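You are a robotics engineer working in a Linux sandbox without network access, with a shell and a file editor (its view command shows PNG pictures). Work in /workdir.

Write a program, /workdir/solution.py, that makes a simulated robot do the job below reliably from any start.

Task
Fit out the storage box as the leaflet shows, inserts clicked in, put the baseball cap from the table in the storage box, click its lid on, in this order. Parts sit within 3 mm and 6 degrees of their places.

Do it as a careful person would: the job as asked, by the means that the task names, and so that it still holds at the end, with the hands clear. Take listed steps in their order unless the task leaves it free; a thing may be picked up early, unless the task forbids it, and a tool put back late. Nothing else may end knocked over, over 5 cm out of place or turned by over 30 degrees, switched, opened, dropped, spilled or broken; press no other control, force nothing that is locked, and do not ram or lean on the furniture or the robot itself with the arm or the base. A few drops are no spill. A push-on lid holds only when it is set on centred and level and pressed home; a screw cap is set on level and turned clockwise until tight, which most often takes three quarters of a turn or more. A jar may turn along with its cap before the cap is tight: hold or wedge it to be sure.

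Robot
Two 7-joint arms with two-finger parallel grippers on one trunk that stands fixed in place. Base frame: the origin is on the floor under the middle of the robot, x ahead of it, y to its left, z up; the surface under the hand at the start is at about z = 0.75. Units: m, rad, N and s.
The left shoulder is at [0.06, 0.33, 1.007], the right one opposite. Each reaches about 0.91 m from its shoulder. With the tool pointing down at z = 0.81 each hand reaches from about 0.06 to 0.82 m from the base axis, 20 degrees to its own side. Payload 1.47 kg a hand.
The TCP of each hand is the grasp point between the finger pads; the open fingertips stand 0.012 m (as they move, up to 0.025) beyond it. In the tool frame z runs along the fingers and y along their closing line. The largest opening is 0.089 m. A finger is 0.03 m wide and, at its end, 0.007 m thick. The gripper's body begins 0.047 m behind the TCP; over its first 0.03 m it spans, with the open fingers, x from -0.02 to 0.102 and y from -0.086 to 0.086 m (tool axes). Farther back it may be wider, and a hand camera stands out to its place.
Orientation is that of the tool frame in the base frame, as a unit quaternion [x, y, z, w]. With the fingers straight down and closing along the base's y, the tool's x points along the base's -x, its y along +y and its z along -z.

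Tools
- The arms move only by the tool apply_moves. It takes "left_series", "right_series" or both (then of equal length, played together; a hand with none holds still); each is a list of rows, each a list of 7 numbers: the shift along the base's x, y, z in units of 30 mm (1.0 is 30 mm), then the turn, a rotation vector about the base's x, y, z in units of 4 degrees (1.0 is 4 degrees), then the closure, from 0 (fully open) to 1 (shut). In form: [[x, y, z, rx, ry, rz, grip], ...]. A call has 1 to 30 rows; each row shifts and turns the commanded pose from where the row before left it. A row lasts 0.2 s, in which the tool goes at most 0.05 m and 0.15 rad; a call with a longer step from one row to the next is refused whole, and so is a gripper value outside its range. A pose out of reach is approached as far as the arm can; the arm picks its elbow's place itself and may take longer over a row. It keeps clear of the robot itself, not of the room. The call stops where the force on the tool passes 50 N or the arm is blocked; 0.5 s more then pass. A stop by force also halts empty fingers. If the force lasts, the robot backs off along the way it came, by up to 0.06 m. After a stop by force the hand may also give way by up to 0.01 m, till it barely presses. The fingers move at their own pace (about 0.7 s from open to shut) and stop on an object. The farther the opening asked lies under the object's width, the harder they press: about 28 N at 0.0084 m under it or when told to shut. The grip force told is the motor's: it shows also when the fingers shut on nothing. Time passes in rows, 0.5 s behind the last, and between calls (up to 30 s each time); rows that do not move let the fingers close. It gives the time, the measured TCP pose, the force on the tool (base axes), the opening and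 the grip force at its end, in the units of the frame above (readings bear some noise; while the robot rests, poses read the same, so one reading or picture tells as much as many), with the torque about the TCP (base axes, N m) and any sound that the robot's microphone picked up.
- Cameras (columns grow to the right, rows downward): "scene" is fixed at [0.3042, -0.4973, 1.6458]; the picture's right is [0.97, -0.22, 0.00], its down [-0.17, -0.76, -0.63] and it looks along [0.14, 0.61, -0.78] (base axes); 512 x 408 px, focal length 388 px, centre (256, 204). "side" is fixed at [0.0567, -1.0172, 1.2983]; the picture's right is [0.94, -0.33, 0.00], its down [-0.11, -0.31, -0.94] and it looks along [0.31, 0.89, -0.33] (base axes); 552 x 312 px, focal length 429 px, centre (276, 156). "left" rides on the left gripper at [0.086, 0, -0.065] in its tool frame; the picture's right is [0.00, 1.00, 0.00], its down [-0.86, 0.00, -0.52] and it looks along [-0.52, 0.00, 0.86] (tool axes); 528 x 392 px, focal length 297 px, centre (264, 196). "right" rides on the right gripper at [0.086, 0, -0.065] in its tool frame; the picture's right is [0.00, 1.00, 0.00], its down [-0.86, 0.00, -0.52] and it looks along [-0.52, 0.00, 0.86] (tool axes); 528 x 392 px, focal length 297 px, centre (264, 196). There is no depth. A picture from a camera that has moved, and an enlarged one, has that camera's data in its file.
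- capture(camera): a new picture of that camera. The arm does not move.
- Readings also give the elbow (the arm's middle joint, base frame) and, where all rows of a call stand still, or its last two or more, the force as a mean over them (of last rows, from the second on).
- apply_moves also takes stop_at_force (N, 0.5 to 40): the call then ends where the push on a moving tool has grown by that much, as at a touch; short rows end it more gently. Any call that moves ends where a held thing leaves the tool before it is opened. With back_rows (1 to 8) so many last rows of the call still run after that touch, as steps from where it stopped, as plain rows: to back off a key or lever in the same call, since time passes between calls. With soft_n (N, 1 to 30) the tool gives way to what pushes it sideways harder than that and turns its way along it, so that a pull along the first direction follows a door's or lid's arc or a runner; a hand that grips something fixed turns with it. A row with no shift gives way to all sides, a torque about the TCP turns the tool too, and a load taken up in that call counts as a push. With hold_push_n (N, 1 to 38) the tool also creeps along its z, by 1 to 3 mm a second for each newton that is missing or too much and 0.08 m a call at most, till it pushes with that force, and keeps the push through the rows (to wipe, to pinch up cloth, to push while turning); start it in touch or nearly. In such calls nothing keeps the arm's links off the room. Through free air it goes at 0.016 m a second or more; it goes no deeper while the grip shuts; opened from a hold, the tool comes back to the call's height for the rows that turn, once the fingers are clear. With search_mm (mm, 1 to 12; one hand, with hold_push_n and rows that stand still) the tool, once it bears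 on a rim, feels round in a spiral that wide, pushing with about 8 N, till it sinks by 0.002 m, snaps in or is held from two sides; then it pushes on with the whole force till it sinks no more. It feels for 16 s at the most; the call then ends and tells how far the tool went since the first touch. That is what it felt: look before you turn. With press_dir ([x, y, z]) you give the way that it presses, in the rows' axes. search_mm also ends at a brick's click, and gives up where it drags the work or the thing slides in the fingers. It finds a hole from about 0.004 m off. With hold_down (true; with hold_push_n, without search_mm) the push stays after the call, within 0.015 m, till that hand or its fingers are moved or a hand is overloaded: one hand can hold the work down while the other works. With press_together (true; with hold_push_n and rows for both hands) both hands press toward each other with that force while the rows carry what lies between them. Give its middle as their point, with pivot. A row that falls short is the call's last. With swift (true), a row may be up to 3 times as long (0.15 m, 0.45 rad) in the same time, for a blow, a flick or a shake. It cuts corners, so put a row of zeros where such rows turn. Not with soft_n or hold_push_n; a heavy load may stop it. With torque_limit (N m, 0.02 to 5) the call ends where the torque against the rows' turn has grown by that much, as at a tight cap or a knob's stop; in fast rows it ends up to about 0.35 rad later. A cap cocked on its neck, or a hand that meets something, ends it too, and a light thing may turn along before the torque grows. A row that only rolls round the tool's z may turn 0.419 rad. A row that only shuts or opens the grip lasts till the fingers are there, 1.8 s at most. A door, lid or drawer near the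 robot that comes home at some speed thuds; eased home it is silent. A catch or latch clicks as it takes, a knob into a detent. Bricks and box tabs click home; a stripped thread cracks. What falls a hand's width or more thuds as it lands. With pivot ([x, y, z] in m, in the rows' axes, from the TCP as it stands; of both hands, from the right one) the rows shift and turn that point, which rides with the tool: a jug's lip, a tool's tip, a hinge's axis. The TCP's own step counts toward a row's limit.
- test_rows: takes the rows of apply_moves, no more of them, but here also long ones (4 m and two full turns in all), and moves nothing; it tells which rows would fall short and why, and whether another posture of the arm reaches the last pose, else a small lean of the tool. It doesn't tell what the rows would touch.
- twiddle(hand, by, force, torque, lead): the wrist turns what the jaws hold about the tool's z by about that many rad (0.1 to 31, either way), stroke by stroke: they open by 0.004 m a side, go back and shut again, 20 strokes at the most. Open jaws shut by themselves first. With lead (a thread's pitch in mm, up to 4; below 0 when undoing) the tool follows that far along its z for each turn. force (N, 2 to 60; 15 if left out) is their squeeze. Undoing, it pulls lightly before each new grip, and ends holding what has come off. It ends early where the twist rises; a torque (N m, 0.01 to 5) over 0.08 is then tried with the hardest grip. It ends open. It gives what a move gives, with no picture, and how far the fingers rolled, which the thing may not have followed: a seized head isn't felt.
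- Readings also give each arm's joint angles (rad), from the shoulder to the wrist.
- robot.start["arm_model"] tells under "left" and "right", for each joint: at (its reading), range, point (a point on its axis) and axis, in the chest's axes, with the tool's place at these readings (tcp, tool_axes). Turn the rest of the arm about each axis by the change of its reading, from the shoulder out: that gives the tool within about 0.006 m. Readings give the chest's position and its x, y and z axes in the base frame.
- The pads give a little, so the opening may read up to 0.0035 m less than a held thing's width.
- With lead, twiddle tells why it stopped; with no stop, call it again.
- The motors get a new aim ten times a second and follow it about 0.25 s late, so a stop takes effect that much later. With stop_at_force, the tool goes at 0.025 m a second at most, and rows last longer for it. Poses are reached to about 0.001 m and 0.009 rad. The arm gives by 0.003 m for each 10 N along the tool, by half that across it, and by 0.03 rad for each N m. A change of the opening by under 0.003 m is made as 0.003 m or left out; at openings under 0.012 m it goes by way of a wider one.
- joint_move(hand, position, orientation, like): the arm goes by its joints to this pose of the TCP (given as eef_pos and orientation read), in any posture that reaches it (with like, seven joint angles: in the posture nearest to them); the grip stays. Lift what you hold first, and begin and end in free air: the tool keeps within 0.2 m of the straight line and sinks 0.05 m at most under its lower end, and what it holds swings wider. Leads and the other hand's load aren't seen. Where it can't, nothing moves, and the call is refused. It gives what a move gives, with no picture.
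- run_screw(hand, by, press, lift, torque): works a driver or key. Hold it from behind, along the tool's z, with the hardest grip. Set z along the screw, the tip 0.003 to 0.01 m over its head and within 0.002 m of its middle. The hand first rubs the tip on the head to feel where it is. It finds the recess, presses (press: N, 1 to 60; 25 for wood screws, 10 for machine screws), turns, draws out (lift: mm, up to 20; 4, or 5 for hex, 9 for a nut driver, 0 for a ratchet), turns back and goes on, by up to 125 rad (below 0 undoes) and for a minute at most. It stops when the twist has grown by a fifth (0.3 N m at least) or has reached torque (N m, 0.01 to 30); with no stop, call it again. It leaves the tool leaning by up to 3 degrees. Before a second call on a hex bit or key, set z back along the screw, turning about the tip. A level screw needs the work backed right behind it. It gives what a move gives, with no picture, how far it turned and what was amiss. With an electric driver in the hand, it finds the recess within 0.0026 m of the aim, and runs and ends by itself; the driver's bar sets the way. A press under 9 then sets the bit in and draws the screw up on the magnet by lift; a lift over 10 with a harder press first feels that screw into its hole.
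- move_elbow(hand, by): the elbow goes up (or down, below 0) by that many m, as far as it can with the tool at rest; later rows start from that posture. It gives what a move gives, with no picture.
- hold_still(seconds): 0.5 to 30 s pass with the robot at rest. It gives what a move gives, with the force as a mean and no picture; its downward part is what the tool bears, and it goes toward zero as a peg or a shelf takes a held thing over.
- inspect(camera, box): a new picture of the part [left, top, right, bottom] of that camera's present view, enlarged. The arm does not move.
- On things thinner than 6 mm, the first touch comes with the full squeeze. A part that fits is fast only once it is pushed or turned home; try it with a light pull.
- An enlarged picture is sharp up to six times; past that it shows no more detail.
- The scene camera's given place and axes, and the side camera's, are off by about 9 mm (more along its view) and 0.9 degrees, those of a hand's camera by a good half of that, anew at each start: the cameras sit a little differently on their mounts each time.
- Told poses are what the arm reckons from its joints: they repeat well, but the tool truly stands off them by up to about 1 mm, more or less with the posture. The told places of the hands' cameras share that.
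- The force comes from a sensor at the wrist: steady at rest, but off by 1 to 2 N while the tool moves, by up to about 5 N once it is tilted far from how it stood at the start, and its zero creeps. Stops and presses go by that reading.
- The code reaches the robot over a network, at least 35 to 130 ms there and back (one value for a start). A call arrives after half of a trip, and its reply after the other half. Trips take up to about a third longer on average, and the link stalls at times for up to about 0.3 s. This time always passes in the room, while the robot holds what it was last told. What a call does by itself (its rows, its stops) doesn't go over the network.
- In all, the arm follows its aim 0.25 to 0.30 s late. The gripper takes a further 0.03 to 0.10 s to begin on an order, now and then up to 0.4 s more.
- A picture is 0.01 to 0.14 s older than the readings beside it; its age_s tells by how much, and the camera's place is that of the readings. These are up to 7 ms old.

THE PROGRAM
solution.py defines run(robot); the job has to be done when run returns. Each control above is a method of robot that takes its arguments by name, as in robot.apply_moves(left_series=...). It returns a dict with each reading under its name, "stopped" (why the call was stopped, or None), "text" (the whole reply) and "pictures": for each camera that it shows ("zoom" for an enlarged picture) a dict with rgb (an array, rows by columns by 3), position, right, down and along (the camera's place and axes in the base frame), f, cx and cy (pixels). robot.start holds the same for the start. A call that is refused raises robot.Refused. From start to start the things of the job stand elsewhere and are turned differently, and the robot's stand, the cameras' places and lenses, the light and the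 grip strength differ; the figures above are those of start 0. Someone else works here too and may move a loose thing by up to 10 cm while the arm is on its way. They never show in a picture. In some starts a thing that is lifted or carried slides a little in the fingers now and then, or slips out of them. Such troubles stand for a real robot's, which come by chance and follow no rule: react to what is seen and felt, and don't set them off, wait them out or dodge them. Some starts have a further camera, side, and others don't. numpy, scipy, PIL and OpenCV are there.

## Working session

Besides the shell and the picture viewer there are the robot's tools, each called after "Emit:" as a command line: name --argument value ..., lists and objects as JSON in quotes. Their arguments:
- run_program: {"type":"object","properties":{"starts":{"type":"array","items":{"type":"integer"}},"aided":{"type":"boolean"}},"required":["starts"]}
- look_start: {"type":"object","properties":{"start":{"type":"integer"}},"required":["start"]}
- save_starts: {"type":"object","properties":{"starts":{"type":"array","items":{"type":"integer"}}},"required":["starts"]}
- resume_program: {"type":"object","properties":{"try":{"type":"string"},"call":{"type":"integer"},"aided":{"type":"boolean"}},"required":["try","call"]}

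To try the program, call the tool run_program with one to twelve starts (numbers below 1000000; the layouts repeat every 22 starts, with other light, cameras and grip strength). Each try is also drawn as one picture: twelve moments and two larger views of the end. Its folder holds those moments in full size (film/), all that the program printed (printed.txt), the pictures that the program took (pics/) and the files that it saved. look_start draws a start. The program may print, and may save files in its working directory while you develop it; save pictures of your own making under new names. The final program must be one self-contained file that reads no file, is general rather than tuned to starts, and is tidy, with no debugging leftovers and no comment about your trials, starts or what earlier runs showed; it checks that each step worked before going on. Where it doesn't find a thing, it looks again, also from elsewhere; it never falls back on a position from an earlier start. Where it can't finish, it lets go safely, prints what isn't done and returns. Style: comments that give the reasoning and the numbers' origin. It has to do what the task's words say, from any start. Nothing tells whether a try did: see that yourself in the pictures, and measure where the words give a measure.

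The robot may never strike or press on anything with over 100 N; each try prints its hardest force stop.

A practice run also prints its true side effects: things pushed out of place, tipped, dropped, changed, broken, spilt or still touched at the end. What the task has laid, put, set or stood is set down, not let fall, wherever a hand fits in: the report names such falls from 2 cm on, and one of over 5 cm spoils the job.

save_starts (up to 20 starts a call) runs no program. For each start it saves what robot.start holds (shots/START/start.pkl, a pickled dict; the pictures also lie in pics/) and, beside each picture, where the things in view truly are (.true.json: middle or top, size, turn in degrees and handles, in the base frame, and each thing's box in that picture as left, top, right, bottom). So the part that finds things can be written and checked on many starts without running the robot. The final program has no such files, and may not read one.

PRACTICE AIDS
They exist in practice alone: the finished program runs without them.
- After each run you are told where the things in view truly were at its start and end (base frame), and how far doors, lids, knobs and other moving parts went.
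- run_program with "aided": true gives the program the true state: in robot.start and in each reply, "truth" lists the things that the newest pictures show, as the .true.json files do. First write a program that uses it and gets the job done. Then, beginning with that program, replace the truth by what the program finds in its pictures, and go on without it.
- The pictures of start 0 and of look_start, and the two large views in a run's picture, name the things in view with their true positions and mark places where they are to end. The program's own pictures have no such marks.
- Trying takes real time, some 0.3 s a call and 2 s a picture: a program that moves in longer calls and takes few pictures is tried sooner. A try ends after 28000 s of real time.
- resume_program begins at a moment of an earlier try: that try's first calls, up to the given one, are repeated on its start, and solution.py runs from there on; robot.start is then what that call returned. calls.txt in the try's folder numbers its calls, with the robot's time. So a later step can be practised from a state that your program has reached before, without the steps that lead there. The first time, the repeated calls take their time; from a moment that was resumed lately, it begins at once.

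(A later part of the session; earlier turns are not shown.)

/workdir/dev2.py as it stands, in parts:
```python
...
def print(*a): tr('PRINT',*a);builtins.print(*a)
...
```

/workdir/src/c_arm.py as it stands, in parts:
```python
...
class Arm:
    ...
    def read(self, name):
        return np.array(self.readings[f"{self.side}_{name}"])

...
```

```bash
cd /workdir; cat src/c_arm.py
```

```text
# ---------------------------------------------------------------- the arms

TRAVEL = TABLE + 0.21         # TCP height at which a held part clears the box's rim even if the move sags by 5 cm
SQUEEZE = 0.010               # asking this much under a thing's width gives the full grip


def hand(facing, lean=0.0):
    """Tool axes with the fingers down and the camera's side towards `facing`; `lean` swings the fingers
    that way, which lifts the camera. At a lean of 31 degrees the camera looks straight down."""
    return turn(UP, facing) @ turn([0, -1, 0], lean) @ np.diag([1.0, -1, -1])


def facing_of(R):
    return bearing(R[:, 1]) + 90


def tips_on(point, R, gap):
    """The tool's pose with the fingertips' lowest edge on a point. The tips are 24 mm wide."""
    return Pose(R, point - R @ [-0.012 if R[2, 0] > 0.1 else 0, 0, tip_depth(gap)])


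def step_between(a, b):
    return np.r_[b.t - a.t, Rotation.from_matrix(b.R @ a.R.T).as_rotvec()]


def turn_between(a, b):
    return np.degrees(np.linalg.norm(step_between(a, b)[3:]))


def looking_at(point, distance, facing, slant=0.0):
    """Tool pose whose camera sees the point from that far, slanting outward from straight down."""
    R = hand(facing, MOUNT.tilt + slant)
    return Pose(R, point - R @ MOUNT((0, 0, distance)))


class Chain:
    """An arm's joints, for telling beforehand what it can reach."""

    def __init__(self, start, side):
        model, chest = start["arm_model"][side], np.array(start["chest position"])
        self.at, self.limits = np.array(model["at"]), np.array(model["range"])
        self.points, self.axes = np.array(model["point"]) + chest, unit(model["axis"])
        self.tool = Pose(np.array(model["tool_axes"]).T, np.array(model["tcp"]) + chest)
        self.shoulder = self.points[0]

    def forward(self, angles):
        """The tool's pose, and a point on each joint's axis and its direction."""
        frame, points, axes = Pose(), [], []
        turns = Rotation.from_rotvec(self.axes * (angles - self.at)[:, None]).as_matrix()
        for point, axis, R in zip(self.points, self.axes, turns):
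            points.append(frame(point))
            axes.append(frame.R @ axis)
            frame = frame * Pose(R, point - R @ point)
        return frame * self.tool, np.array(points), np.array(axes)

    def solve(self, target, seed=None):
        """Joint angles for a pose, 0.1 rad inside the limits, or None. Unless seeded otherwise the arm
        points at the target with its elbow up."""
        if seed is None:
            wrist = target((0, 0, -0.2))
            azimuth = bearing(wrist - self.shoulder)
            roll = np.radians(wrap(facing_of(target.R) - azimuth)) * np.sign(self.axes[6] @ -self.tool.R[:, 2])
            seed = [np.radians(azimuth) * np.sign(self.axes[0, 2]), 0.2, 0, 1.3, 0, 1.1, roll]
        angles = np.array(seed, float)
        for _ in range(40):
            pose, points, axes = self.forward(angles)
            # An error of 1 rad is weighed as 0.3 m.
            error = np.r_[target.t - pose.t, 0.3 * Rotation.from_matrix(target.R @ pose.R.T).as_rotvec()]
            if np.linalg.norm(error) < 0.001:
                return angles
            J = np.r_[np.cross(axes, pose.t - points).T, 0.3 * axes.T]
            step = J.T @ np.linalg.solve(J @ J.T + 3e-4 * np.eye(6), error)
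            angles = np.clip(angles + step * min(1, 0.4 / np.abs(step).max()), *(self.limits + [0.1, -0.1]).T)
        return None


class Arm:
    """One arm with its gripper and camera."""

    def __init__(self, robot, side, readings):
        self.robot, self.side, self.readings = robot, side, readings
        self.chain, self.eye = Chain(robot.start, side), Eye()
        self.closure = 0.0                        # the grip that every row repeats
        self.snapped = False                      # whether a click has been heard since this was last reset
        self.free_force = self.force              # what the sensor reads with the hand in free air
        self.missed = []                          # poses that it has failed to get to, not to be planned again

    # ----- readings

    def read(self, name):
        return np.array(self.readings[f"{self.side}_{name}"])

    @property
    def pose(self):
        return Pose(Rotation.from_quat(self.read("orientation")).as_matrix(), self.read("eef_pos"))

    @property
    def gap(self):
        return float(self.read("finger_gap"))

    @property
    def force(self):
        return self.read("ft_force")

    @property
    def stopped(self):
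        return self.readings["stopped"]

    @property
    def balked(self):
        # Where the upper arm stands upright or the wrist is straight, the arm takes only very short rows.
        return not self.stopped and "from this posture" in self.readings["text"]

    @property
    def gripping(self):
        # The motor's force shows also on nothing, but only with the fingers shut. Folded cloth is 2 mm thick.
        return self.gap > 0.001 and self.read("grasp_force") > 1.5

    def note(self, reply):
        self.readings.update(reply)
        heard = " ".join(line for line in reply["text"].splitlines() if line.startswith("heard"))
        self.snapped |= "snap" in heard or "click" in heard
        if "left the tool" in (self.stopped or ""):
            raise Slip(f"what the {self.side} hand held has slipped out")

    def picture(self):
        return self.robot.capture(camera=self.side)["pictures"][self.side]

    def look(self):
        return View(self.picture(), self.eye, self.pose.t, self.gap)

    # ----- reach

    def azimuth(self, point):
        return bearing(point - self.chain.shoulder)

    def roll(self, target):
        """How far the hand is rolled from facing straight away from the shoulder."""
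        return wrap(facing_of(target.R) - self.azimuth(target((0, 0, -0.2))))

    def reaches(self, target, ground=None, fold=3.0):
        """Whether the pose can be reached with 15 mm to spare, 20 degrees inside the wrist's range of roll,
        with the elbow folded by less than `fold` (its stop is at 3.16 rad) and the wrist clear of the ground."""
        wrist = target((0, 0, -0.25))
        # The upper arm and the forearm together reach 0.73 m at most.
        if abs(self.roll(target)) > 155 or np.linalg.norm(wrist - self.chain.shoulder) > 0.73:
            return False
        # The trunk stands at the origin, and the other arm's upper arm at the mirror image of this shoulder.
        if min(apart(p, body) for p in (wrist, target.t) for body in ((0, 0), self.chain.shoulder * [1, -1, 1])) < 0.19:
            return False
        if any(apart(target.t, pose.t) < 0.025 and turn_between(target, pose) < 8 for pose in self.missed):
            return False
        spare = 0.015 * heading(self.azimuth(target.t))
        angles = self.chain.solve(target.shifted(spare))
        if angles is None or angles[3] > fold:
            return False
        # The wrist's joint stands 76 mm off the tool's axis, in a housing that has to miss the arm's own foot.
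        joint = self.chain.forward(angles)[1][5] - spare
        if joint[2] < TABLE + 0.17 and apart(joint, self.chain.shoulder) < 0.24:
            return False
        return ground is None or ground.depth(joint + lathe([(0.04, -0.06), (0.085, -0.05)], 12), 0.020) < 0

    # ----- moves

    def rows(self, steps):
        """Steps (shift in m, rotation vector in rad) as the robot takes them, 30 to a call."""
        # The robot's units are 30 mm and 4 degrees.
        rows = [[*(np.array(step[:3]) / 0.03), *(np.degrees(step[3:]) / 4), self.closure] for step in steps]
        return [{f"{self.side}_series": rows[first:first + 30]} for first in range(0, len(rows), 30)]

    def play(self, steps, settle=0, **options):
        """Make steps, one a row, and then rest for `settle` rows."""
        for call in self.rows(list(steps) + [np.zeros(6)] * settle):
            self.note(self.robot.apply_moves(**call, **options))
            if self.stopped or self.balked:
                return

    def shift(self, by, pace=0.01, settle=0, **options):
        """Shift in a straight line, `pace` metres a row."""
        goal = self.pose.t + by
        for _ in range(4):
            count = max(1, int(np.ceil(np.linalg.norm(by) / pace)))
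            self.play([np.r_[np.divide(by, count), 0, 0, 0]] * count, settle, **options)
            if not self.balked:
                return
            by, pace = goal - self.pose.t, min(pace / 2, 0.002)

    def error_to(self, target):
        return step_between(self.pose, target)

    def line_to(self, target, pace):
        """Poses along a straight line, both ends included. The hand turns about the vertical the way round
        that keeps its roll in range."""
        here = self.pose
        swing = 0.0
        if max(abs(here.R[2, 1]), abs(target.R[2, 1])) < 0.7:
            before, after = (self.roll(p) + self.azimuth(p((0, 0, -0.2))) for p in (here, target))
            swing = after - before
        rest = Rotation.from_matrix(turn(UP, -swing) @ target.R @ here.R.T).as_rotvec()
        # A row may turn by 0.15 rad; at a slow pace it turns less, as if about a point 0.2 m away.
        count = int(max(1, np.ceil(np.linalg.norm(target.t - here.t) / pace),
                        np.ceil((np.radians(abs(swing)) + np.linalg.norm(rest)) / min(0.13, 5 * pace))))
        return [Pose(turn(UP, swing * s) @ Rotation.from_rotvec(rest * s).as_matrix() @ here.R,
                     here.t + s * (target.t - here.t)) for s in np.linspace(0, 1, count + 1)]

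    def follow(self, poses, **options):
        self.play(map(step_between, poses, poses[1:]), settle=1, **options)

    def can_follow(self, poses):
        """Whether the arm, from the posture it is in, keeps to these poses."""
        poses = poses[:-2:1 + len(poses) // 28] + poses[-2:]          # thinned to the 30 rows of a call
        reply = self.robot.test_rows(**self.rows(map(step_between, poses, poses[1:]))[0])
        return "short" not in reply["text"]

    def move(self, target, pace=0.03, within=0.003, guard=None):
        """Go straight to a pose through free air, and correct what the readings show to be left over.
        With a guard (N), meeting something ends the move."""
        options = {"stop_at_force": guard} if guard else {}
        for _ in range(4):
            self.follow(self.line_to(target, pace), **options)
            # A turn that is left over counts by what it makes 0.1 m from the TCP.
            error = np.linalg.norm(self.error_to(target) * [1, 1, 1, 0.1, 0.1, 0.1])
            if error < within or self.stopped and (guard or error > 0.02):
                break
            if self.balked:
                pace = min(pace / 2, 0.002)
        if error > max(2 * within, 0.004):
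            self.missed.append(target)
            raise Trouble(f"the {self.side} hand stopped {error / MM:.0f} mm short ({self.stopped or 'out of reach'})")

    def rise(self, height=TRAVEL):
        if self.pose.t[2] < height - 0.005:
            self.shift((height - self.pose.t[2]) * UP, pace=0.02)

    def repose(self, target, seed=None):
        """Go to a pose by the joints, into the posture that Chain.solve finds."""
        angles = self.chain.solve(target, seed)
        if angles is None:
            raise Trouble(f"the {self.side} arm has no posture for a pose it needs")
        self.note(self.robot.joint_move(hand=self.side, position=list(target.t), like=list(angles),
                                        orientation=list(Rotation.from_matrix(target.R).as_quat())))

    def travel(self, target, within=0.003):
        """Go to a pose, by way of a safe height unless it is close by. Along straight lines the elbow and
        the wrist creep towards their stops, so the long way is made by the joints, into a fresh posture."""
        if apart(target.t, self.pose.t) > 0.04 or turn_between(target, self.pose) > 17:
            self.rise()
            above = target.at_height(max(target.t[2], TRAVEL))
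            try:
                self.repose(above)
            except self.robot.Refused:
                # Where the joints find no way, a straight line mostly does, or ends where they find one.
                self.follow(self.line_to(above, 0.03))
                with suppress(self.robot.Refused):
                    self.repose(above)
                self.move(above, within=max(within, 0.01))
        # Down among the things it goes slowly enough for the robot's own force stop to act in time.
        self.move(target, 0.012 if target.t[2] < min(TRAVEL, self.pose.t[2]) - 0.02 else 0.03, within)

    def open_to(self, gap):
        self.closure = float(np.clip(1 - gap / OPEN_GAP, 0, 1))
        self.play([], settle=1)

    # ----- contact

    def touch(self, depth):
        """Go down slowly till something bears the hand; tells whether that happened within the depth."""
        bottom, self.free_force = self.pose.t[2] - depth, self.force
        for _ in range(5):
            self.shift(min(-0.0005, bottom - self.pose.t[2]) * UP, pace=0.0015, stop_at_force=3)
            if not self.stopped:
                return False
            # A moving tool's force reading is off by up to 2 N, so the stop is confirmed by a push at rest.
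            height = self.pose.t[2]
            self.shift(-0.002 * UP, settle=2)
            if self.force[2] - self.free_force[2] > 1.2:
                self.shift((0.002 - height + self.pose.t[2]) * UP)
                return True
        return False

    def press(self, most, sink=0.004):
        """From a touch, push straight down till something snaps, the force is `most` or the tool has
        sunk that far; then take the load off. The arm gives 0.3 to 0.7 mm a newton and bends outward as
        it does, so each step also takes back what it finds of sideways drift and force."""
        start, sent, give = self.pose, np.zeros(6), 0.0004
        for _ in range(30):
            push = self.force - self.free_force
            if self.snapped or push[2] > most - 1 or start.t[2] - self.pose.t[2] > sink:
                break
            if push[2] > 8:
                give = np.clip((self.pose.t[2] - start.t[2] - sent[2]) / push[2], 0.0002, 0.001)
            step = self.error_to(start)
            step[:2] += 0.0003 * push[:2]
            step[2] = -min(0.003, (most - push[2]) * give)
            self.play([step])
            if self.stopped:
                return
            sent += step
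        self.play([-(sent + self.error_to(start)) / 2] * 2)
```

```bash
cd /workdir; cat src/b_find.py
```

```text
# ---------------------------------------------------------------- the things (sizes as measured in pictures)

BOARD = 0.008                 # thickness of the wooden board that the parts are laid out on
BOARD_OUTLINE = rounded_rectangle(0.240, 0.100, 0.001, BOARD)

# The crown support, from the middle of its underside; its y points to the end with the ribs.
PLATE = 0.002
SUPPORT_SIZE = (0.0879, 0.154, 0.0365)              # half width, half length, corner radius
SOCKETS = [(0, -0.036), (0, 0.050)]
SOCKET_TOP = 0.0114
RING_PEGS = [(0, 0.008), (0, 0.092)]
REST_SEAT = (0, -0.098)                             # midway between its two pegs
RIB_X = 0.045
RIBS = [np.array([[x, 0.051 - 0.059 * np.cos(a), PLATE + 0.040 * np.sin(a)] for a in np.linspace(0, np.pi, 15)])
        for x in (-RIB_X, RIB_X)]                   # the crests of its two arches, which are 4 mm thick
SUPPORT_OUTLINE = rounded_rectangle(*SUPPORT_SIZE, PLATE)
SOCKET_MOUTHS = [np.concatenate(v) for v in zip(*(circle(0.01046, SOCKET_TOP, c, 24) for c in SOCKETS))]

# The box and the lid are clear. What shows of them are thin lines, where the plastic bends.
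BOX_FLOOR, BOX_RIM = 0.003, 0.100
BOX_LINES = [(rounded_rectangle(0.0766, 0.1427, 0.0217, 0.0012), "bright"),
             (rounded_rectangle(0.1072, 0.1744, 0.0456, 0.0965), "bright")]
LID_SIZE, LID_TOP = (0.1165, 0.1835, 0.055), 0.015
LID_LINES = [(rounded_rectangle(0.0804, 0.1481, 0.0206, 0.0121), "bright"),
             (rounded_rectangle(0.1150, 0.1802, 0.0536, 0.0054), "dark")]

# Colours, as ranges of the log ratios red/green and blue/green less the table's.
BLUE = ((-0.9, -0.14), (0.07, 0.7))
CEDAR = ((0.36, 0.8), (-0.58, -0.15))
ORANGE = ((0.42, 1.1), (-1.6, -0.62))
WOOD = ((0.0, 0.25), (-0.55, -0.2))
LILAC = ((-0.08, 0.08), (-0.06, 0.1))
PALE = ((-0.12, 0.06), (-0.2, -0.03))
GREEN = ((-0.17, -0.01), (-0.28, -0.06))
PURPLE = ((0.08, 0.45), (0.08, 0.55))


def find_board(views):
    """The board's pose, or None. Its place matters because parts lie both on it and right beside it."""
    def contours(view, _):
        return [Contour(*BOARD_OUTLINE, (view.rgb[..., 1] - view.rgb[..., 2]) / (view.grey + 10), "fall", 0.02)]

    guesses = []
    for view in views:
        chart = Map(view, TABLE + BOARD, 0.005)
        score = chart.of(view.colour_mask(*WOOD)) - chart.of(view.colour_mask(*LILAC))
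        guesses += chart.best_places([(score, BOARD_OUTLINE[0])], range(0, 180, 3), 1, filled=True)
    fits = [fit_pose(views, guess.shifted(-BOARD * UP), contours, [0.02, 0.02, 0, 0, 0, 4], (14, 6, 3, 2))
            for guess in guesses]
    pose, _, count = max(fits, key=lambda fit: fit[2], default=(None, 0, 0))
    return pose if count > 50 else None           # 0.3 m of its edge


class Cap:
    """The cap as it lies: its outline, a place on its crown to pinch, and the direction from brim to back."""

    def __init__(self, outline, pinch, yaw):
        self.outline, self.pinch, self.yaw = outline, pinch, yaw
        self.t = (outline.min(axis=0) + outline.max(axis=0)) / 2


def find_cap(view, allowed, z=TABLE + 0.02):
    """The cap, or None. allowed(points) tells where it may lie: the leaflet and the floor are as pale as it is."""
    chart = Map(view, z, 0.002)
    points = chart.point(*np.indices(chart.free.shape)[::-1])
    green, purple = (chart.of(view.colour_mask(*colour)) * allowed(points) for colour in (GREEN, PURPLE))
    cloth = chart.disc_mean(green + purple, 0.008) > 0.55
    # The flower on the crown's front, 28 mm across, is near the cap's centre of weight.
    flowers = chart.peaks(chart.disc_mean(purple, 0.012) * (chart.disc_mean(green, 0.035, 0.02) > 0.5), 0.25, 0.03, 1)
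    if flowers:
        cloth &= np.linalg.norm(points - flowers[0], axis=2) < 0.165
    labels = cv2.connectedComponents(cloth.astype(np.uint8))[1]
    cloth = points[cloth & (labels == np.bincount(labels[cloth], minlength=1).argmax())]
    # Spread out it covers 0.033 m^2; the brim rest, which is near in colour, a tenth of that.
    if not 0.011 < len(cloth) * chart.cell ** 2 < 0.055:
        return None
    middle = cloth.mean(axis=0)
    longest = np.linalg.eigh(np.cov(cloth[:, :2].T))[1][:, 1]
    # The brim's end is blunt and the back tapers, so the cloth is skewed towards the back.
    yaw = bearing(longest * np.sign((((cloth - middle)[:, :2] @ longest) ** 3).sum()))
    outline = cloth[cv2.convexHull(cloth[:, :2].astype(np.float32), returnPoints=False)[:, 0]]
    return Cap(outline, flowers[0] if flowers else middle, yaw)


def support_contours(view, pose, sockets=True):
    points, normals = SUPPORT_OUTLINE
    # Where the plate's edge faces the camera, its lower rim is the outline.
    facing = ((pose.inverse()(view.camera.t) - points) * normals).sum(axis=1) > 0
    blueness = (view.rgb[..., 2] - view.rgb[..., 0]) / (view.rgb.sum(axis=2) + 30)
    contours = [Contour(points - np.outer(facing, PLATE * UP), normals, blueness, "fall", 0.012)]
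    if sockets:
        contours.append(Contour(*SOCKET_MOUTHS, view.grey, "rise", 1.5))
    return contours


def find_support(view):
    """The support's pose, or None. Part of it may be hidden, by the cap or a finger."""
    mask = view.colour_mask(*BLUE)

    def fitted(z, tilts, leeway, reaches):
        chart = Map(view, z, 0.004)
        blue = chart.of(mask)
        if blue.sum() * chart.cell ** 2 < 0.015:                  # under a third of the plate
            return []
        score = np.float32(blue - 0.3 * chart.free * (1 - blue))
        places = chart.best_places([(score, SUPPORT_OUTLINE[0])], range(0, 180, 3), 1, filled=True)
        guesses = [place.nudged(np.radians([0, 0, 0, *tilt, 0])) for place, tilt in product(places, tilts)]
        return [fit_pose([view], guess, partial(support_contours, sockets=False), leeway, reaches) for guess in guesses]

    fits = fitted(TABLE + BOARD, [(0, 0)], [0.02, 0.02, 0.004, 1, 1, 5], (12, 6, 3, 2))
    if fits and fits[0][1] < 0.8:
        # After a fall it may lie on the box's rim, or slant from there. So free a fit has to be clearly better.
        for z, tilts in ((0.055, [(20, 0), (-20, 0), (0, 35), (0, -35)]), (BOX_RIM, [(0, 0)])):
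            fits += [(pose, share - 0.2, count) for pose, share, count
                     in fitted(TABLE + z, tilts, [0.03, 0.03, 0.03, 15, 15, 10], (30, 24, 16, 10, 6, 3, 2))]
    pose, share, count = max(fits, key=lambda fit: fit[1], default=(None, 0, 0))
    if share < 0.4 or count < 40:                 # the cap may cover half of the outline's 150 points
        return None
    # The outline is the same both ways round; the sockets' and ribs' edges tell the ends apart.
    log = np.log(cv2.GaussianBlur(view.grey, (0, 0), 0.8) + 10)
    steep = cv2.blur(np.hypot(cv2.Sobel(log, -1, 1, 0), cv2.Sobel(log, -1, 0, 1)), (3, 3))
    steep *= cv2.erode(view.colour_mask((-0.9, -0.05), (0, 0.7)), np.ones((5, 5), np.uint8))
    crests = np.concatenate(RIBS)
    marks = np.r_[SOCKET_MOUTHS[0], crests, crests * [1, 1, 0]]
    return max(pose, pose * Pose.level(0, 0, 0, 180), key=lambda p: view.sample(steep, view.project(p(marks))).sum())


def line_contours(lines):
    def contours(view, _):
        return [Contour(*line, np.log(view.grey + 10), kind, 0.008) for line, kind in lines]
    return contours


def find_clear(view, lines, z, tilt=0):
    """The pose of the box or the lid by its lines, or None. Its underside is at z, and level unless a
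    tilt (degrees) is allowed for."""
    log = np.log(view.grey + 10)
    fine, coarse = cv2.GaussianBlur(log, (0, 0), 0.9), cv2.GaussianBlur(log, (0, 0), 2.5)
    # The lines have some 3 % of contrast. Brighter ones count no more, and the edges of solid things not at all.
    step = np.hypot(cv2.Sobel(coarse, -1, 1, 0), cv2.Sobel(coarse, -1, 0, 1)) / 8 > 0.02
    solid = cv2.dilate(step.astype(np.uint8), np.ones((5, 5)))
    ridges = np.clip(fine - coarse, -0.012, 0.012) * view.free * (1 - solid)
    charts, layers = [Map(view, z + points[0, 2], 0.002) for (points, _), _ in lines], []
    for chart, ((points, _), kind) in zip(charts, lines):
        # A line counts by how much it stands out, so that folds and clutter, which are lines all over, don't.
        line = np.maximum(ridges if kind == "bright" else -ridges, 0)
        layers.append((chart.of(line - cv2.GaussianBlur(line, (0, 0), 6)), points))
    # To save time, the turns that point away from the robot are tried before the others.
    for yaws in (range(75, 106), range(106, 255)):
        fits = [fit_pose([view], Pose.level(*guess.t[:2], z, guess.yaw), line_contours(lines),
                         [0.004, 0.004, 0.002, tilt, tilt, 1.5], (5, 3, 2, 2) if tilt else (3, 2, 2))
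                for guess in charts[0].best_places(layers, yaws, 8)]
        # Grain alone makes a third of the points agree, the other clear thing or one of two lines up to 0.58.
        fits = [fit for fit in fits if fit[1] > 0.62 and fit[2] > 140]
        if fits:
            pose = max(fits, key=lambda fit: fit[1])[0]
            # Both are the same either way round: their y is taken as the end that points away from the robot.
            pose = pose * Pose.level(0, 0, 0, 180 * (pose.R[0, 1] < 0))
            return pose if tilt else Pose.level(*pose.t[:2], z, pose.yaw)
    return None


def off_centre(view, support):
    """How far the box's middle lies from the support's, along the support's x. The rims are too faint to be
    matched point by point to a millimetre, so their brightness is averaged along the straight sides."""
    cell, shifts = 0.00025, np.arange(-0.006, 0.0061, 0.00025)
    widths, lengths, score = np.arange(0.087, 0.127, cell), np.linspace(-0.12, 0.12, 121), 0
    for side in (-1, 1):
        points = np.stack(np.broadcast_arrays(side * widths[:, None], lengths, 0.0965 - BOX_FLOOR), -1)
        pixels = view.project(support(points))
        grey = view.sample(np.log(view.grey + 10), pixels)
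        seen = (view.sample(view.free, pixels) > 0.99).all(axis=0)
        profile = (np.clip(grey - gaussian_filter1d(grey, 14, axis=0), -0.04, 0.04) * seen).mean(axis=1)
        slope, bright = gaussian_filter1d(profile, 5, order=1), gaussian_filter1d(profile, 3)
        # Going outward: the wall begins, lit or shaded; the flange is bright; the flange ends.
        for width, response in ((0.1030, np.abs(slope)), (0.1108, 0.12 * bright), (0.1128, -slope)):
            score = score + np.interp(width + side * shifts, widths, response)
    return shifts[score.argmax()]


def lathe(profile, count=36):
    """The corners of a round solid from its (radius, height) pairs."""
    return np.concatenate([circle(r, z, count=count)[0] for r, z in profile])


def holes(view, pose, radius, z, centres, least):
    """The contours of dark holes through a part with faces at z and -z; none if both are seen too much edge on."""
    face = unit(pose.inverse()(view.camera.t))[2]
    rims = [circle(radius, np.copysign(z, face), centre, round(radius / 0.00028)) for centre in centres]
    return [Contour(*rim, view.grey, "rise", least) for rim in rims if abs(face) > 0.4]


OVER = Pose(turn([1, 0, 0], 180))


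class Part:
    """An insert: its kind, its pose and how well that fitted. Each kind's frame has z along its holes or
    its axis, and its origin `middle` above the underside. Capsules and rings look the same both ways up;
    `sure` tells that z is known to point to the end that has to be on top."""

    def __init__(self, kind, pose, share=0.0, sure=False):
        self.kind, self.pose, self.share, self.sure = kind, pose, share, sure

    @classmethod
    def fitted(cls, kind, view, guesses, leeway, reaches, contours=None):
        fits = [fit_pose([view], guess, contours or kind.contours, leeway, reaches) for guess in guesses]
        pose, share, _ = max(fits, key=lambda fit: fit[1])
        return cls(kind, pose, share)

    @property
    def t(self):
        return self.pose.t

    @property
    def corners(self):
        return self.pose(self.kind.corners)

    @property
    def lying(self):
        """Whether it is on its side. The flatter a part, the nearer to that it has to be to stay there."""
        if self.kind is Rest:
            return abs(self.pose.R[2, 1]) > 0.8
        return abs(self.pose.R[2, 2]) < {Capsule: 0.7, Ring: 0.5, Support: 0}[self.kind]

    @property
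    def upside_down(self):
        return (self.sure or self.kind is Rest) and not self.lying and self.pose.tilt > 90

    @property
    def height(self):
        return self.kind.width if self.lying else 2 * self.kind.middle

    @property
    def yaw(self):
        """The bearing of its length, or of a lying cylinder's axis."""
        if self.kind in (Rest, Support):
            return self.pose.yaw
        return bearing(self.pose.R[:, 2]) if self.lying else 0.0

    def follow(self, earlier):
        """Take over which end is which from an earlier sight of the same part."""
        agreement = self.pose.R[:, 2] @ earlier.pose.R[:, 2]
        self.sure = earlier.sure and abs(agreement) > 0.5
        if agreement < -0.5:
            self.pose = self.pose * OVER

    def overlap(self, view):
        """How well its outline and the patch of its colour in a view cover each other, from 0 to 1."""
        outline = cv2.convexHull(np.round(view.project(self.corners)).astype(np.int32))
        inside = cv2.fillConvexPoly(np.zeros(view.grey.shape, np.uint8), outline, 1)
        patch = view.colour_mask(*self.kind.colour) * cv2.dilate(inside, np.ones((17, 17), np.uint8))
        return (patch * inside).sum() / max(1, np.maximum(patch, inside).sum())

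    def shows_in(self, view):
        """Whether the view has the part's colour over most of where the part should be."""
        pixels = view.project(self.pose(0.7 * self.kind.corners))
        coloured = view.sample(view.colour_mask(*self.kind.colour), pixels)
        return coloured.sum() > 0.5 * view.sample(view.free, pixels).sum()


# Each kind tells its width between the jaws, its outlines, and how it can slide when held: the pads fix all
# but the two shifts and the turn in their own plane.

class Support:
    name, width, middle, colour = "crown support", 0.004, 0.0, BLUE
    corners = SUPPORT_OUTLINE[0] * [1, 1, 0]
    slide = (0.001, 0.005, 0.004, 5, 0.7, 0.7)
    contours = held_contours = staticmethod(support_contours)


class Ring:
    name, width, middle, colour = "cedar ring", 0.037, 0.008, CEDAR
    corners = lathe([(0.0189, -0.008), (0.0189, 0.008)])
    slide = (0.003, 0.001, 0.003, 0.5, 4, 0)
    rim = circle(0.0189, 0.008, count=40)

    @classmethod
    def contours(cls, view, pose):
        return [silhouette(view, pose, cls.corners, view.warmth, 1.5)] + holes(view, pose, 0.0055, 0.008, [(0, 0)], 2)

    @classmethod
    def held_contours(cls, view, pose):
        # The top lies in the gripper's shadow, darker than its side and than anything behind it.
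        return cls.contours(view, pose) + [Contour(*cls.rim, np.log(view.grey + 10), "rise", 0.02)]

    @staticmethod
    def guesses(view, z):
        chart = Map(view, z + 0.012, 0.0015)
        cedar = chart.of(view.colour_mask(*CEDAR))
        # The band between hole and edge is cedar all round, which no capsule's fringe or brush handle is.
        score = chart.disc_mean(cedar, 0.016, 0.007) - 0.7 * chart.disc_mean(cedar, 0.030, 0.023)
        return [[Pose.level(*p[:2], z + 0.008)] for p in chart.peaks(score, 0.55, 0.028)]


class Capsule:
    name, width, middle, colour = "drying capsule", 0.020, 0.015, ORANGE
    corners = lathe([(0.0084, -0.015), (0.00995, -0.013), (0.00995, 0.013), (0.0084, 0.015)], 24)
    # The fingers hide its sides, so depth and tilt can't be told apart. What counts is where its foot is.
    slide = (0.004, 0.0005, 0, 0, 0, 0)

    @classmethod
    def contours(cls, view, pose):
        return [silhouette(view, pose, cls.corners, view.warmth, 2.5)]

    @classmethod
    def held_contours(cls, view, pose):
        whole = silhouette(view, pose, cls.corners, view.warmth, 1.5, 96)
        foot = whole.points[:, 2] < -0.012
        # Below nil the channel would also fall from a socket's dark hollow to its blue rim.
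        warmth = np.maximum(view.warmth, 0)
        return [Contour(whole.points[foot], whole.normals[foot], warmth, "fall", 1.5, whole.tangents[foot])]

    @staticmethod
    def guesses(view, z):
        chart = Map(view, z + 0.012, 0.001)
        orange = chart.of(view.colour_mask(*ORANGE))
        # Orange over about its own width, and none beyond its length.
        score = chart.disc_mean(orange, 0.013) - 1.5 * chart.disc_mean(orange, 0.032, 0.024)
        found = []
        for peak in chart.peaks(score, 0.3, 0.022):
            middle, longest = chart.blob(orange, peak, 0.021)
            lying = [Pose(axes_from(heading(longest + a), UP), (*middle, z + 0.010)) for a in (0, -40, 40)]
            found.append(lying + [Pose.level(*middle, z + 0.015)])
        return found


class Rest:
    name, width, middle, colour = "brim rest", 0.032, 0.010, PALE
    slide = (0.003, 0.001, 0.003, 3, 4, 0.5)
    corners = np.array([[s * x, y, z] for s in (-1, 1) for y in (-0.016, 0.016)
                        for x, z in ((0.055, -0.010), (0.055, -0.003), (0.046, 0.003), (0.038, 0.007), (0.029, 0.010))])

    @classmethod
    def contours(cls, view, pose):
        outline = silhouette(view, pose, cls.corners, np.log(view.grey + 10), 0.012, kind="step")
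        return [outline] + holes(view, pose, 0.0045, 0.010, [(-0.022, 0), (0.022, 0)], 1.5)

    held_contours = contours

    @staticmethod
    def guesses(view, z):
        chart = Map(view, z + 0.020, 0.001)
        log = chart.of(np.log(view.grey + 10))
        pale = chart.of(view.colour_mask(*PALE))
        # Two dark holes 44 mm apart, each with the pale grey top all round it.
        depth = chart.disc_mean(log, 0.011, 0.007) - chart.disc_mean(log, 0.003)
        dark = chart.peaks(depth * (chart.disc_mean(pale, 0.011, 0.007) > 0.7), 0.25, 0.012, 30)
        pairs = [(a, b) for k, a in enumerate(dark) for b in dark[:k] if abs(np.linalg.norm(a - b) - 0.044) < 0.005]
        even = np.sqrt(np.maximum(chart.disc_mean(log ** 2, 0.011) - chart.disc_mean(log, 0.011) ** 2, 0))
        tops = [Pose.level(*(a + b) / 2, bearing(a - b)) for a, b in pairs if chart.value(even, (a + b) / 2) < 0.08]
        # With one side on the board's edge it is rolled by up to 22 degrees.
        # Upside down it shows the same holes, and only a close view tells that its ends are then nearer.
        return [[top * Pose(turn([1, 0, 0], roll)) * Pose(None, -0.010 * UP) * over for roll in (0, -18, 18)
                 for over in (Pose(), OVER)[:1 + (view.pixel_size(top.t) < MM)]] for top in tops]


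def find_parts(kind, view, z=TABLE + BOARD / 2):
    """All parts of a kind that the view shows lying about flat on a surface at about that height."""
    parts = [Part.fitted(kind, view, guesses, [0.004] * 3 + [6] * 3, (4, 2, 2)) for guesses in kind.guesses(view, z)]
    # Any step counts for the rest's outline, so more of it has to agree: screw holes in the robot's stand reach 0.6.
    return [part for part in parts if part.share > (0.66 if kind is Rest else 0.5)]


def find_fallen(kind, view):
    """Rings or brim rests that lie any way, on edge or propped up: patches of their colour that their outline fits."""
    chart = Map(view, TABLE + 0.02, 0.001)
    patches = chart.disc_mean(chart.of(view.colour_mask(*kind.colour)), 0.005) > 0.6
    _, labels, stats, _ = cv2.connectedComponentsWithStats(patches.astype(np.uint8))
    size, found = np.sort(np.ptp(kind.corners, axis=0)) / chart.cell, []
    cut = np.unique(labels[chart.disc_mean(chart.free, 0.004) < 0.99])          # by the picture's edge or a finger
    for label, (_, _, columns, rows, area) in enumerate(stats):
        # From any side it shows about its length times one of its other two sizes.
        if label not in cut and 0.5 * size[0] < area / size[2] < 2 * size[1] and max(columns, rows) < 1.4 * size[2]:
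            middle, longest = chart.blob(labels == label)
            pixel = view.project(np.r_[middle, chart.z])
            # Its length lies along the patch, level or slanting, on the floor or up on the support's ribs.
            guesses = [Pose(turn(UP, longest) @ turn([0, 1, 0], pitch) @ turn([1, 0, 0], roll),
                            view.at_height(pixel, TABLE + z))
                       for pitch, z in ((0, 0.018), (0, 0.05), (-30, 0.035), (30, 0.035))
                       for roll in (range(0, 360, 45) if kind is Rest else range(-60, 91, 30))]
            parts = [Part.fitted(kind, view, [guess], [0.004, 0.004, 0.01, 12, 12, 12], (6, 3, 2, 2))
                     for guess in guesses]
            part = max(parts, key=lambda part: part.share + part.overlap(view))
            if part.share > 0.65 and part.overlap(view) > 0.75 and part.corners[:, 2].min() > TABLE - 0.012:
                found.append(part)
    return found


def find_table_edge(view, lid):
    """The y of the table's left edge, which runs along x; None where the view doesn't show it.
    It is the first long step beyond the lid's right side to something darker and less blue: the floor."""
    chart = Map(view, TABLE, 0.002)
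    points = chart.point(*np.indices(chart.free.shape)[::-1])[2:-2]
    use = chart.free[:-4] & chart.free[4:] & (np.abs(points[..., 0] - lid.t[0] - 0.05) < 0.18)
    darker, greyer = (np.array([np.median(fall[ok]) if ok.sum() > 40 else 0 for fall, ok in zip(m[:-4] - m[4:], use)])
                      for m in (chart.of(np.log(view.grey + 10)), chart.of(view.blue)))
    ys = points[:, 0, 1]
    # The floor is darker by 7 % at least; a shadow on the table is darker too, but as blue as before.
    steps = np.nonzero((darker > 0.07) & (greyer > 0.02) & (ys > lid.t[1] - LID_SIZE[0]))[0]
    return ys[steps[steps < steps[0] + 4]].mean() if len(steps) else None
```

```bash
cd /workdir; for s in 106 108; do echo == $s; cat runs/045_start$s/printed.txt; ls runs/045_start$s runs/045_start$s/film; ls runs/045_start$s/pics | grep -c png; wc -l runs/045_start$s/calls.txt; done; head -5 runs/045_start106/calls.txt
```

```text
== 106
fitting a drying capsule: the drying capsule doesn't click in this way up
putting in the cap: what the left hand held has slipped out
putting in the cap: the left hand stopped 30 mm short (stopped in row 4 (left hand): the force on the tool passed its limit at 59 N (the readings are from after the stop); the commanded pose is now the measured one)
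putting in the cap, letting go: what the left hand held has slipped out
clicking the lid on: the left hand stopped 46 mm short (stopped in row 2 (left hand): the force on the tool changed by as much as was asked; the commanded pose now lies on the row's line, as far along as the tool got)
clicking the lid on: the lid is nowhere to be seen
clicking the lid on: the lid is nowhere to be seen
clicking the lid on: the lid is nowhere to be seen
clicking the lid on: the lid is nowhere to be seen
Not done: clicking the lid on
runs/045_start106:
calls.txt
film
film.png
pics
printed.txt
solution.py

runs/045_start106/film:
00_0s.png
01_52s.png
02_92s.png
03_156s.png
04_246s.png
05_384s.png
06_525s.png
07_722s.png
08_891s.png
09_1099s.png
10_1285s.png
11_1501s.png
143
878 runs/045_start106/calls.txt
== 108
laying in the crown support: the left hand stopped 79 mm short (stopped in row 6 (left hand): the force on the tool changed by as much as was asked; the commanded pose now lies on the row's line, as far along as the tool got)
fitting a cedar ring: the cedar ring is no longer where it was
putting in the cap: the cap is not all inside the box
putting in the cap: the cap is not all inside the box
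The box is fitted out, the cap is in it and the lid is clicked on.
runs/045_start108:
calls.txt
film
film.png
pics
printed.txt
solution.py

runs/045_start108/film:
00_0s.png
01_39s.png
02_72s.png
03_114s.png
04_164s.png
05_231s.png
06_285s.png
07_395s.png
08_541s.png
09_706s.png
10_787s.png
11_876s.png
75
563 runs/045_start108/calls.txt
1 3.8 s joint_move
2 4.8 s apply_moves
3 8.4 s joint_move
4 9.4 s apply_moves
5 9.5 s capture
```

```bash
cd /workdir; cat mont.py; ls runs/045_start106/pics/*.png | head -30 | tr '\n' ' '; echo; cat runs/045_start106/pics/005_left.json 2>/dev/null | head -30; python3 - <<'E'
import re
for s in (106,108):
    L=open(f'/workdir/runs/045_start{s}/calls.txt').read().splitlines()
    k=0
    out=[]
    for l in L:
        if 'capture' in l:
            k+=1; out.append(f"{k}:{l.split()[0]}@{l.split()[1]}")
    print(s,' '.join(out))
E
```

```text
import sys
from PIL import Image, ImageDraw
def mont(files, out, cols=3, scale=1.0, labels=None):
    ims=[Image.open(f).convert('RGB') if isinstance(f,str) else Image.fromarray(f) for f in files]
    ims=[i.resize((int(i.width*scale),int(i.height*scale)),Image.LANCZOS) for i in ims]
    w=max(i.width for i in ims);h=max(i.height for i in ims)
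    rows=(len(ims)+cols-1)//cols
    M=Image.new('RGB',(w*cols,h*rows))
    d=ImageDraw.Draw(M)
    for k,i in enumerate(ims):
        M.paste(i,((k%cols)*w,(k//cols)*h))
        l=labels[k] if labels else (files[k][-28:] if isinstance(files[k],str) else str(k))
        d.text(((k%cols)*w+3,(k//cols)*h+3),l,fill=(255,255,0))
    M.save(out)
if __name__=='__main__':
    mont(sys.argv[4:],sys.argv[1],int(sys.argv[2]),float(sys.argv[3]))
runs/045_start106/pics/000_left.png runs/045_start106/pics/000_right.png runs/045_start106/pics/000_scene.png runs/045_start106/pics/000_side.png runs/045_start106/pics/006_right.png runs/045_start106/pics/009_right.png runs/045_start106/pics/016_left.png runs/045_start106/pics/019_left.png runs/045_start106/pics/023_left.png runs/045_start106/pics/027_left.png runs/045_start106/pics/031_left.png runs/045_start106/pics/039_right.png runs/045_start106/pics/068_left.png runs/045_start106/pics/073_left.png runs/045_start106/pics/085_left.png runs/045_start106/pics/102_left.png runs/045_start106/pics/105_left.png runs/045_start106/pics/109_left.png runs/045_start106/pics/112_left.png runs/045_start106/pics/116_left.png runs/045_start106/pics/122_left.png runs/045_start106/pics/133_left.png runs/045_start106/pics/135_left.png runs/045_start106/pics/168_left.png runs/045_start106/pics/172_left.png runs/045_start106/pics/192_left.png runs/045_start106/pics/197_left.png runs/045_start106/pics/206_left.png runs/045_start106/pics/208_left.png runs/045_start106/pics/244_left.png 
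106 1:5@9.5 2:8@12.6 3:13@21.6 4:16@24.9 5:19@30.3 6:22@36.6 7:25@40.8 8:31@55.4 9:54@93.3 10:58@102.2 11:68@117.9 12:82@141.3 13:85@144.4 14:88@148.8 15:91@151.2 16:94@156.5 17:99@165.9 18:109@181.2 19:111@183.9 20:140@224.4 21:143@235.5 22:161@265.2 23:166@273.3 24:174@285.7 25:176@288.3 26:209@331.4 27:212@346.6 28:230@375.2 29:233@379.8 30:241@392.7 31:243@395.4 32:272@434.0 33:277@442.8 34:298@474.8 35:303@483.3 36:311@495.1 37:313@497.8 38:349@540.7 39:351@543.8 40:354@548.1 41:372@578.3 42:379@592.3 43:397@625.4 44:404@638.7 45:413@652.1 46:415@654.7 47:443@693.5 48:448@705.0 49:465@743.6 50:470@752.2 51:479@765.4 52:481@768.0 53:516@810.3 54:517@810.6 55:519@811.8 56:523@817.8 57:544@847.0 58:545@847.3 59:549@853.2 60:561@869.3 61:562@869.6 62:565@872.5 63:569@877.0 64:584@906.2 65:587@908.9 66:590@911.2 67:592@913.0 68:595@915.6 69:598@917.9 70:601@921.2 71:604@924.6 72:607@926.9 73:610@929.8 74:613@932.8 75:616@935.1 76:619@938.6 77:622@942.2 78:626@946.5 79:644@996.1 80:647@998.5 81:651@1002.1 82:668@1042.4 83:671@1045.6 84:674@1048.6 85:675@1049.5 86:690@1075.1 87:691@1075.9 88:718@1128.4 89:721@1135.2 90:724@1143.4 91:726@1147.5 92:729@1153.7 93:732@1160.6 94:735@1166.5 95:738@1173.5 96:741@1178.8 97:744@1184.2 98:747@1190.1 99:750@1196.6 100:753@1205.0 101:759@1215.3 102:762@1220.7 103:765@1228.4 104:767@1233.0 105:770@1238.7 106:773@1245.2 107:776@1251.3 108:779@1259.3 109:782@1265.8 110:785@1271.8 111:788@1279.4 112:791@1286.2 113:794@1294.1 114:800@1305.9 115:803@1312.1 116:806@1319.8 117:808@1325.1 118:811@1331.8 119:814@1338.5 120:817@1345.8 121:820@1352.9 122:823@1360.0 123:826@1366.1 124:829@1373.1 125:832@1381.1 126:835@1390.8 127:841@1405.1 128:844@1412.1 129:847@1420.4 130:849@1425.5 131:852@1432.6 132:855@1440.2 133:858@1447.7 134:861@1455.9 135:864@1461.6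 136:867@1469.4 137:870@1476.8 138:873@1485.0 139:876@1493.4
108 1:5@9.1 2:8@12.3 3:13@19.6 4:16@22.5 5:19@28.2 6:22@35.0 7:25@37.5 8:29@46.8 9:38@62.7 10:55@94.5 11:58@96.7 12:61@100.5 13:64@103.3 14:67@107.8 15:71@117.1 16:80@132.7 17:93@154.9 18:96@159.9 19:99@164.0 20:102@169.6 21:107@178.7 22:116@193.0 23:118@195.5 24:145@232.5 25:150@239.7 26:159@251.5 27:161@254.1 28:189@291.2 29:194@299.8 30:200@307.4 31:203@312.8 32:207@319.3 33:210@323.6 34:219@338.1 35:221@340.8 36:250@379.0 37:257@393.3 38:273@424.6 39:280@436.6 40:289@448.9 41:291@451.5 42:321@490.0 43:326@498.0 44:334@510.4 45:336@512.9 46:369@551.7 47:370@552.0 48:372@553.1 49:376@559.1 50:391@579.6 51:392@579.8 52:395@582.5 53:399@589.4 54:419@639.2 55:424@643.0 56:426@644.3 57:428@645.8 58:432@651.7 59:451@692.4 60:456@696.2 61:459@700.0 62:462@702.3 63:466@708.6 64:483@742.5 65:486@745.4 66:489@748.0 67:490@748.9 68:508@776.8 69:509@777.6 70:533@827.7 71:546@852.7
```

```bash
cd /workdir; ls runs/045_start108/pics/*.png | sed 's/.*\///' | tr '\n' ' '; echo; ls runs/045_start106/pics/*.png | sed 's/.*\///' | tr '\n' ' '; F=$(ls runs/045_start108/pics/*_left.png | sed -n '2,16p'); python3 mont.py /tmp/a.png 4 0.7 runs/045_start108/pics/000_scene.png $F
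```

```text
000_left.png 000_right.png 000_scene.png 000_side.png 006_right.png 009_right.png 015_left.png 019_left.png 023_left.png 027_left.png 030_left.png 036_left.png 047_left.png 068_left.png 071_left.png 075_left.png 078_left.png 082_left.png 087_left.png 098_left.png 114_left.png 117_left.png 121_left.png 124_left.png 130_left.png 140_left.png 143_left.png 173_left.png 178_left.png 188_left.png 190_left.png 221_left.png 226_left.png 233_left.png 236_left.png 241_left.png 244_left.png 254_left.png 256_left.png 287_left.png 294_right.png 312_right.png 319_left.png 329_left.png 331_left.png 363_left.png 368_left.png 376_left.png 379_left.png 413_left.png 414_left.png 416_left.png 420_left.png 436_left.png 437_left.png 440_left.png 444_left.png 466_left.png 471_left.png 473_left.png 475_left.png 479_left.png 499_left.png 504_left.png 507_left.png 510_left.png 515_left.png 532_left.png 536_left.png 539_left.png 540_left.png 558_left.png 559_left.png 584_left.png 598_left.png 
000_left.png 000_right.png 000_scene.png 000_side.png 006_right.png 009_right.png 016_left.png 019_left.png 023_left.png 027_left.png 031_left.png 039_right.png 068_left.png 073_left.png 085_left.png 102_left.png 105_left.png 109_left.png 112_left.png 116_left.png 122_left.png 133_left.png 135_left.png 168_left.png 172_left.png 192_left.png 197_left.png 206_left.png 208_left.png 244_left.png 248_left.png 267_left.png 270_left.png 279_left.png 281_left.png 312_left.png 317_left.png 340_left.png 345_left.png 353_left.png 356_left.png 393_left.png 395_left.png 398_left.png 417_left.png 425_right.png 444_right.png 451_left.png 461_left.png 463_left.png 492_left.png 497_left.png 515_left.png 520_left.png 530_left.png 532_left.png 568_left.png 569_left.png 571_left.png 575_left.png 597_left.png 598_left.png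 602_left.png 614_left.png 615_left.png 618_left.png 622_left.png 638_left.png 641_left.png 644_left.png 646_left.png 649_left.png 652_left.png 655_left.png 658_left.png 661_left.png 664_left.png 667_left.png 670_left.png 674_left.png 677_left.png 681_left.png 700_left.png 703_left.png 707_left.png 725_left.png 728_left.png 731_left.png 732_left.png 747_left.png 748_left.png 776_left.png 779_left.png 782_left.png 784_left.png 787_left.png 791_left.png 794_left.png 797_left.png 800_left.png 803_left.png 806_left.png 809_left.png 812_left.png 818_left.png 822_left.png 825_left.png 827_left.png 830_left.png 833_left.png 836_left.png 839_left.png 842_left.png 845_left.png 848_left.png 852_left.png 855_left.png 861_left.png 864_left.png 867_left.png 869_left.png 872_left.png 875_left.png 878_left.png 882_left.png 885_left.png 888_left.png 891_left.png 894_left.png 897_left.png 903_left.png 906_left.png 909_left.png 912_left.png 915_left.png 918_left.png 921_left.png 924_left.png 927_left.png 930_left.png 933_left.png 936_left.png 939_left.png 
```

View /tmp/a.png

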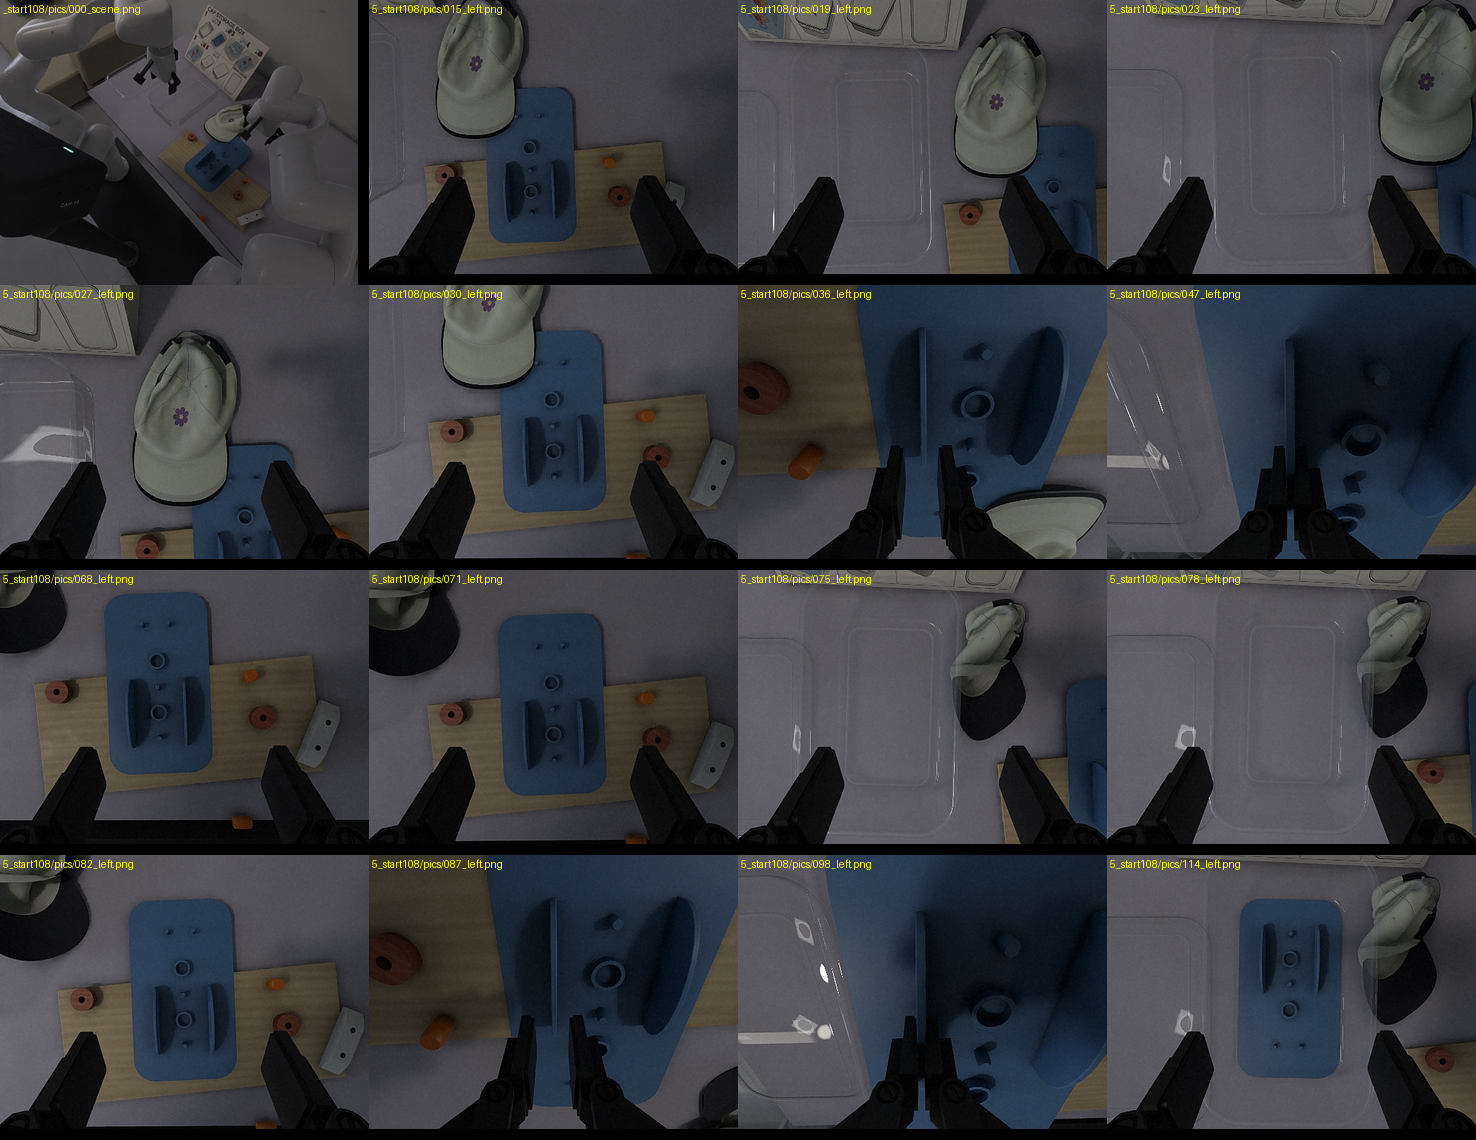

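```bash
cd /workdir; P=runs/045_start108/pics; python3 mont.py /tmp/a.png 4 0.7 $(for n in 437 440 444 466 471 473 475 479 499 504 507 510 515 532 536 539; do echo $P/${n}_left.png; done); P=runs/045_start106/pics; python3 mont.py /tmp/b.png 4 0.7 $P/000_scene.png $(for n in 016 019 027 031 068 073 085 102 105 109 112 116 122 133 168; do echo $P/${n}_left.png; done)
```

```text
(no output)
```

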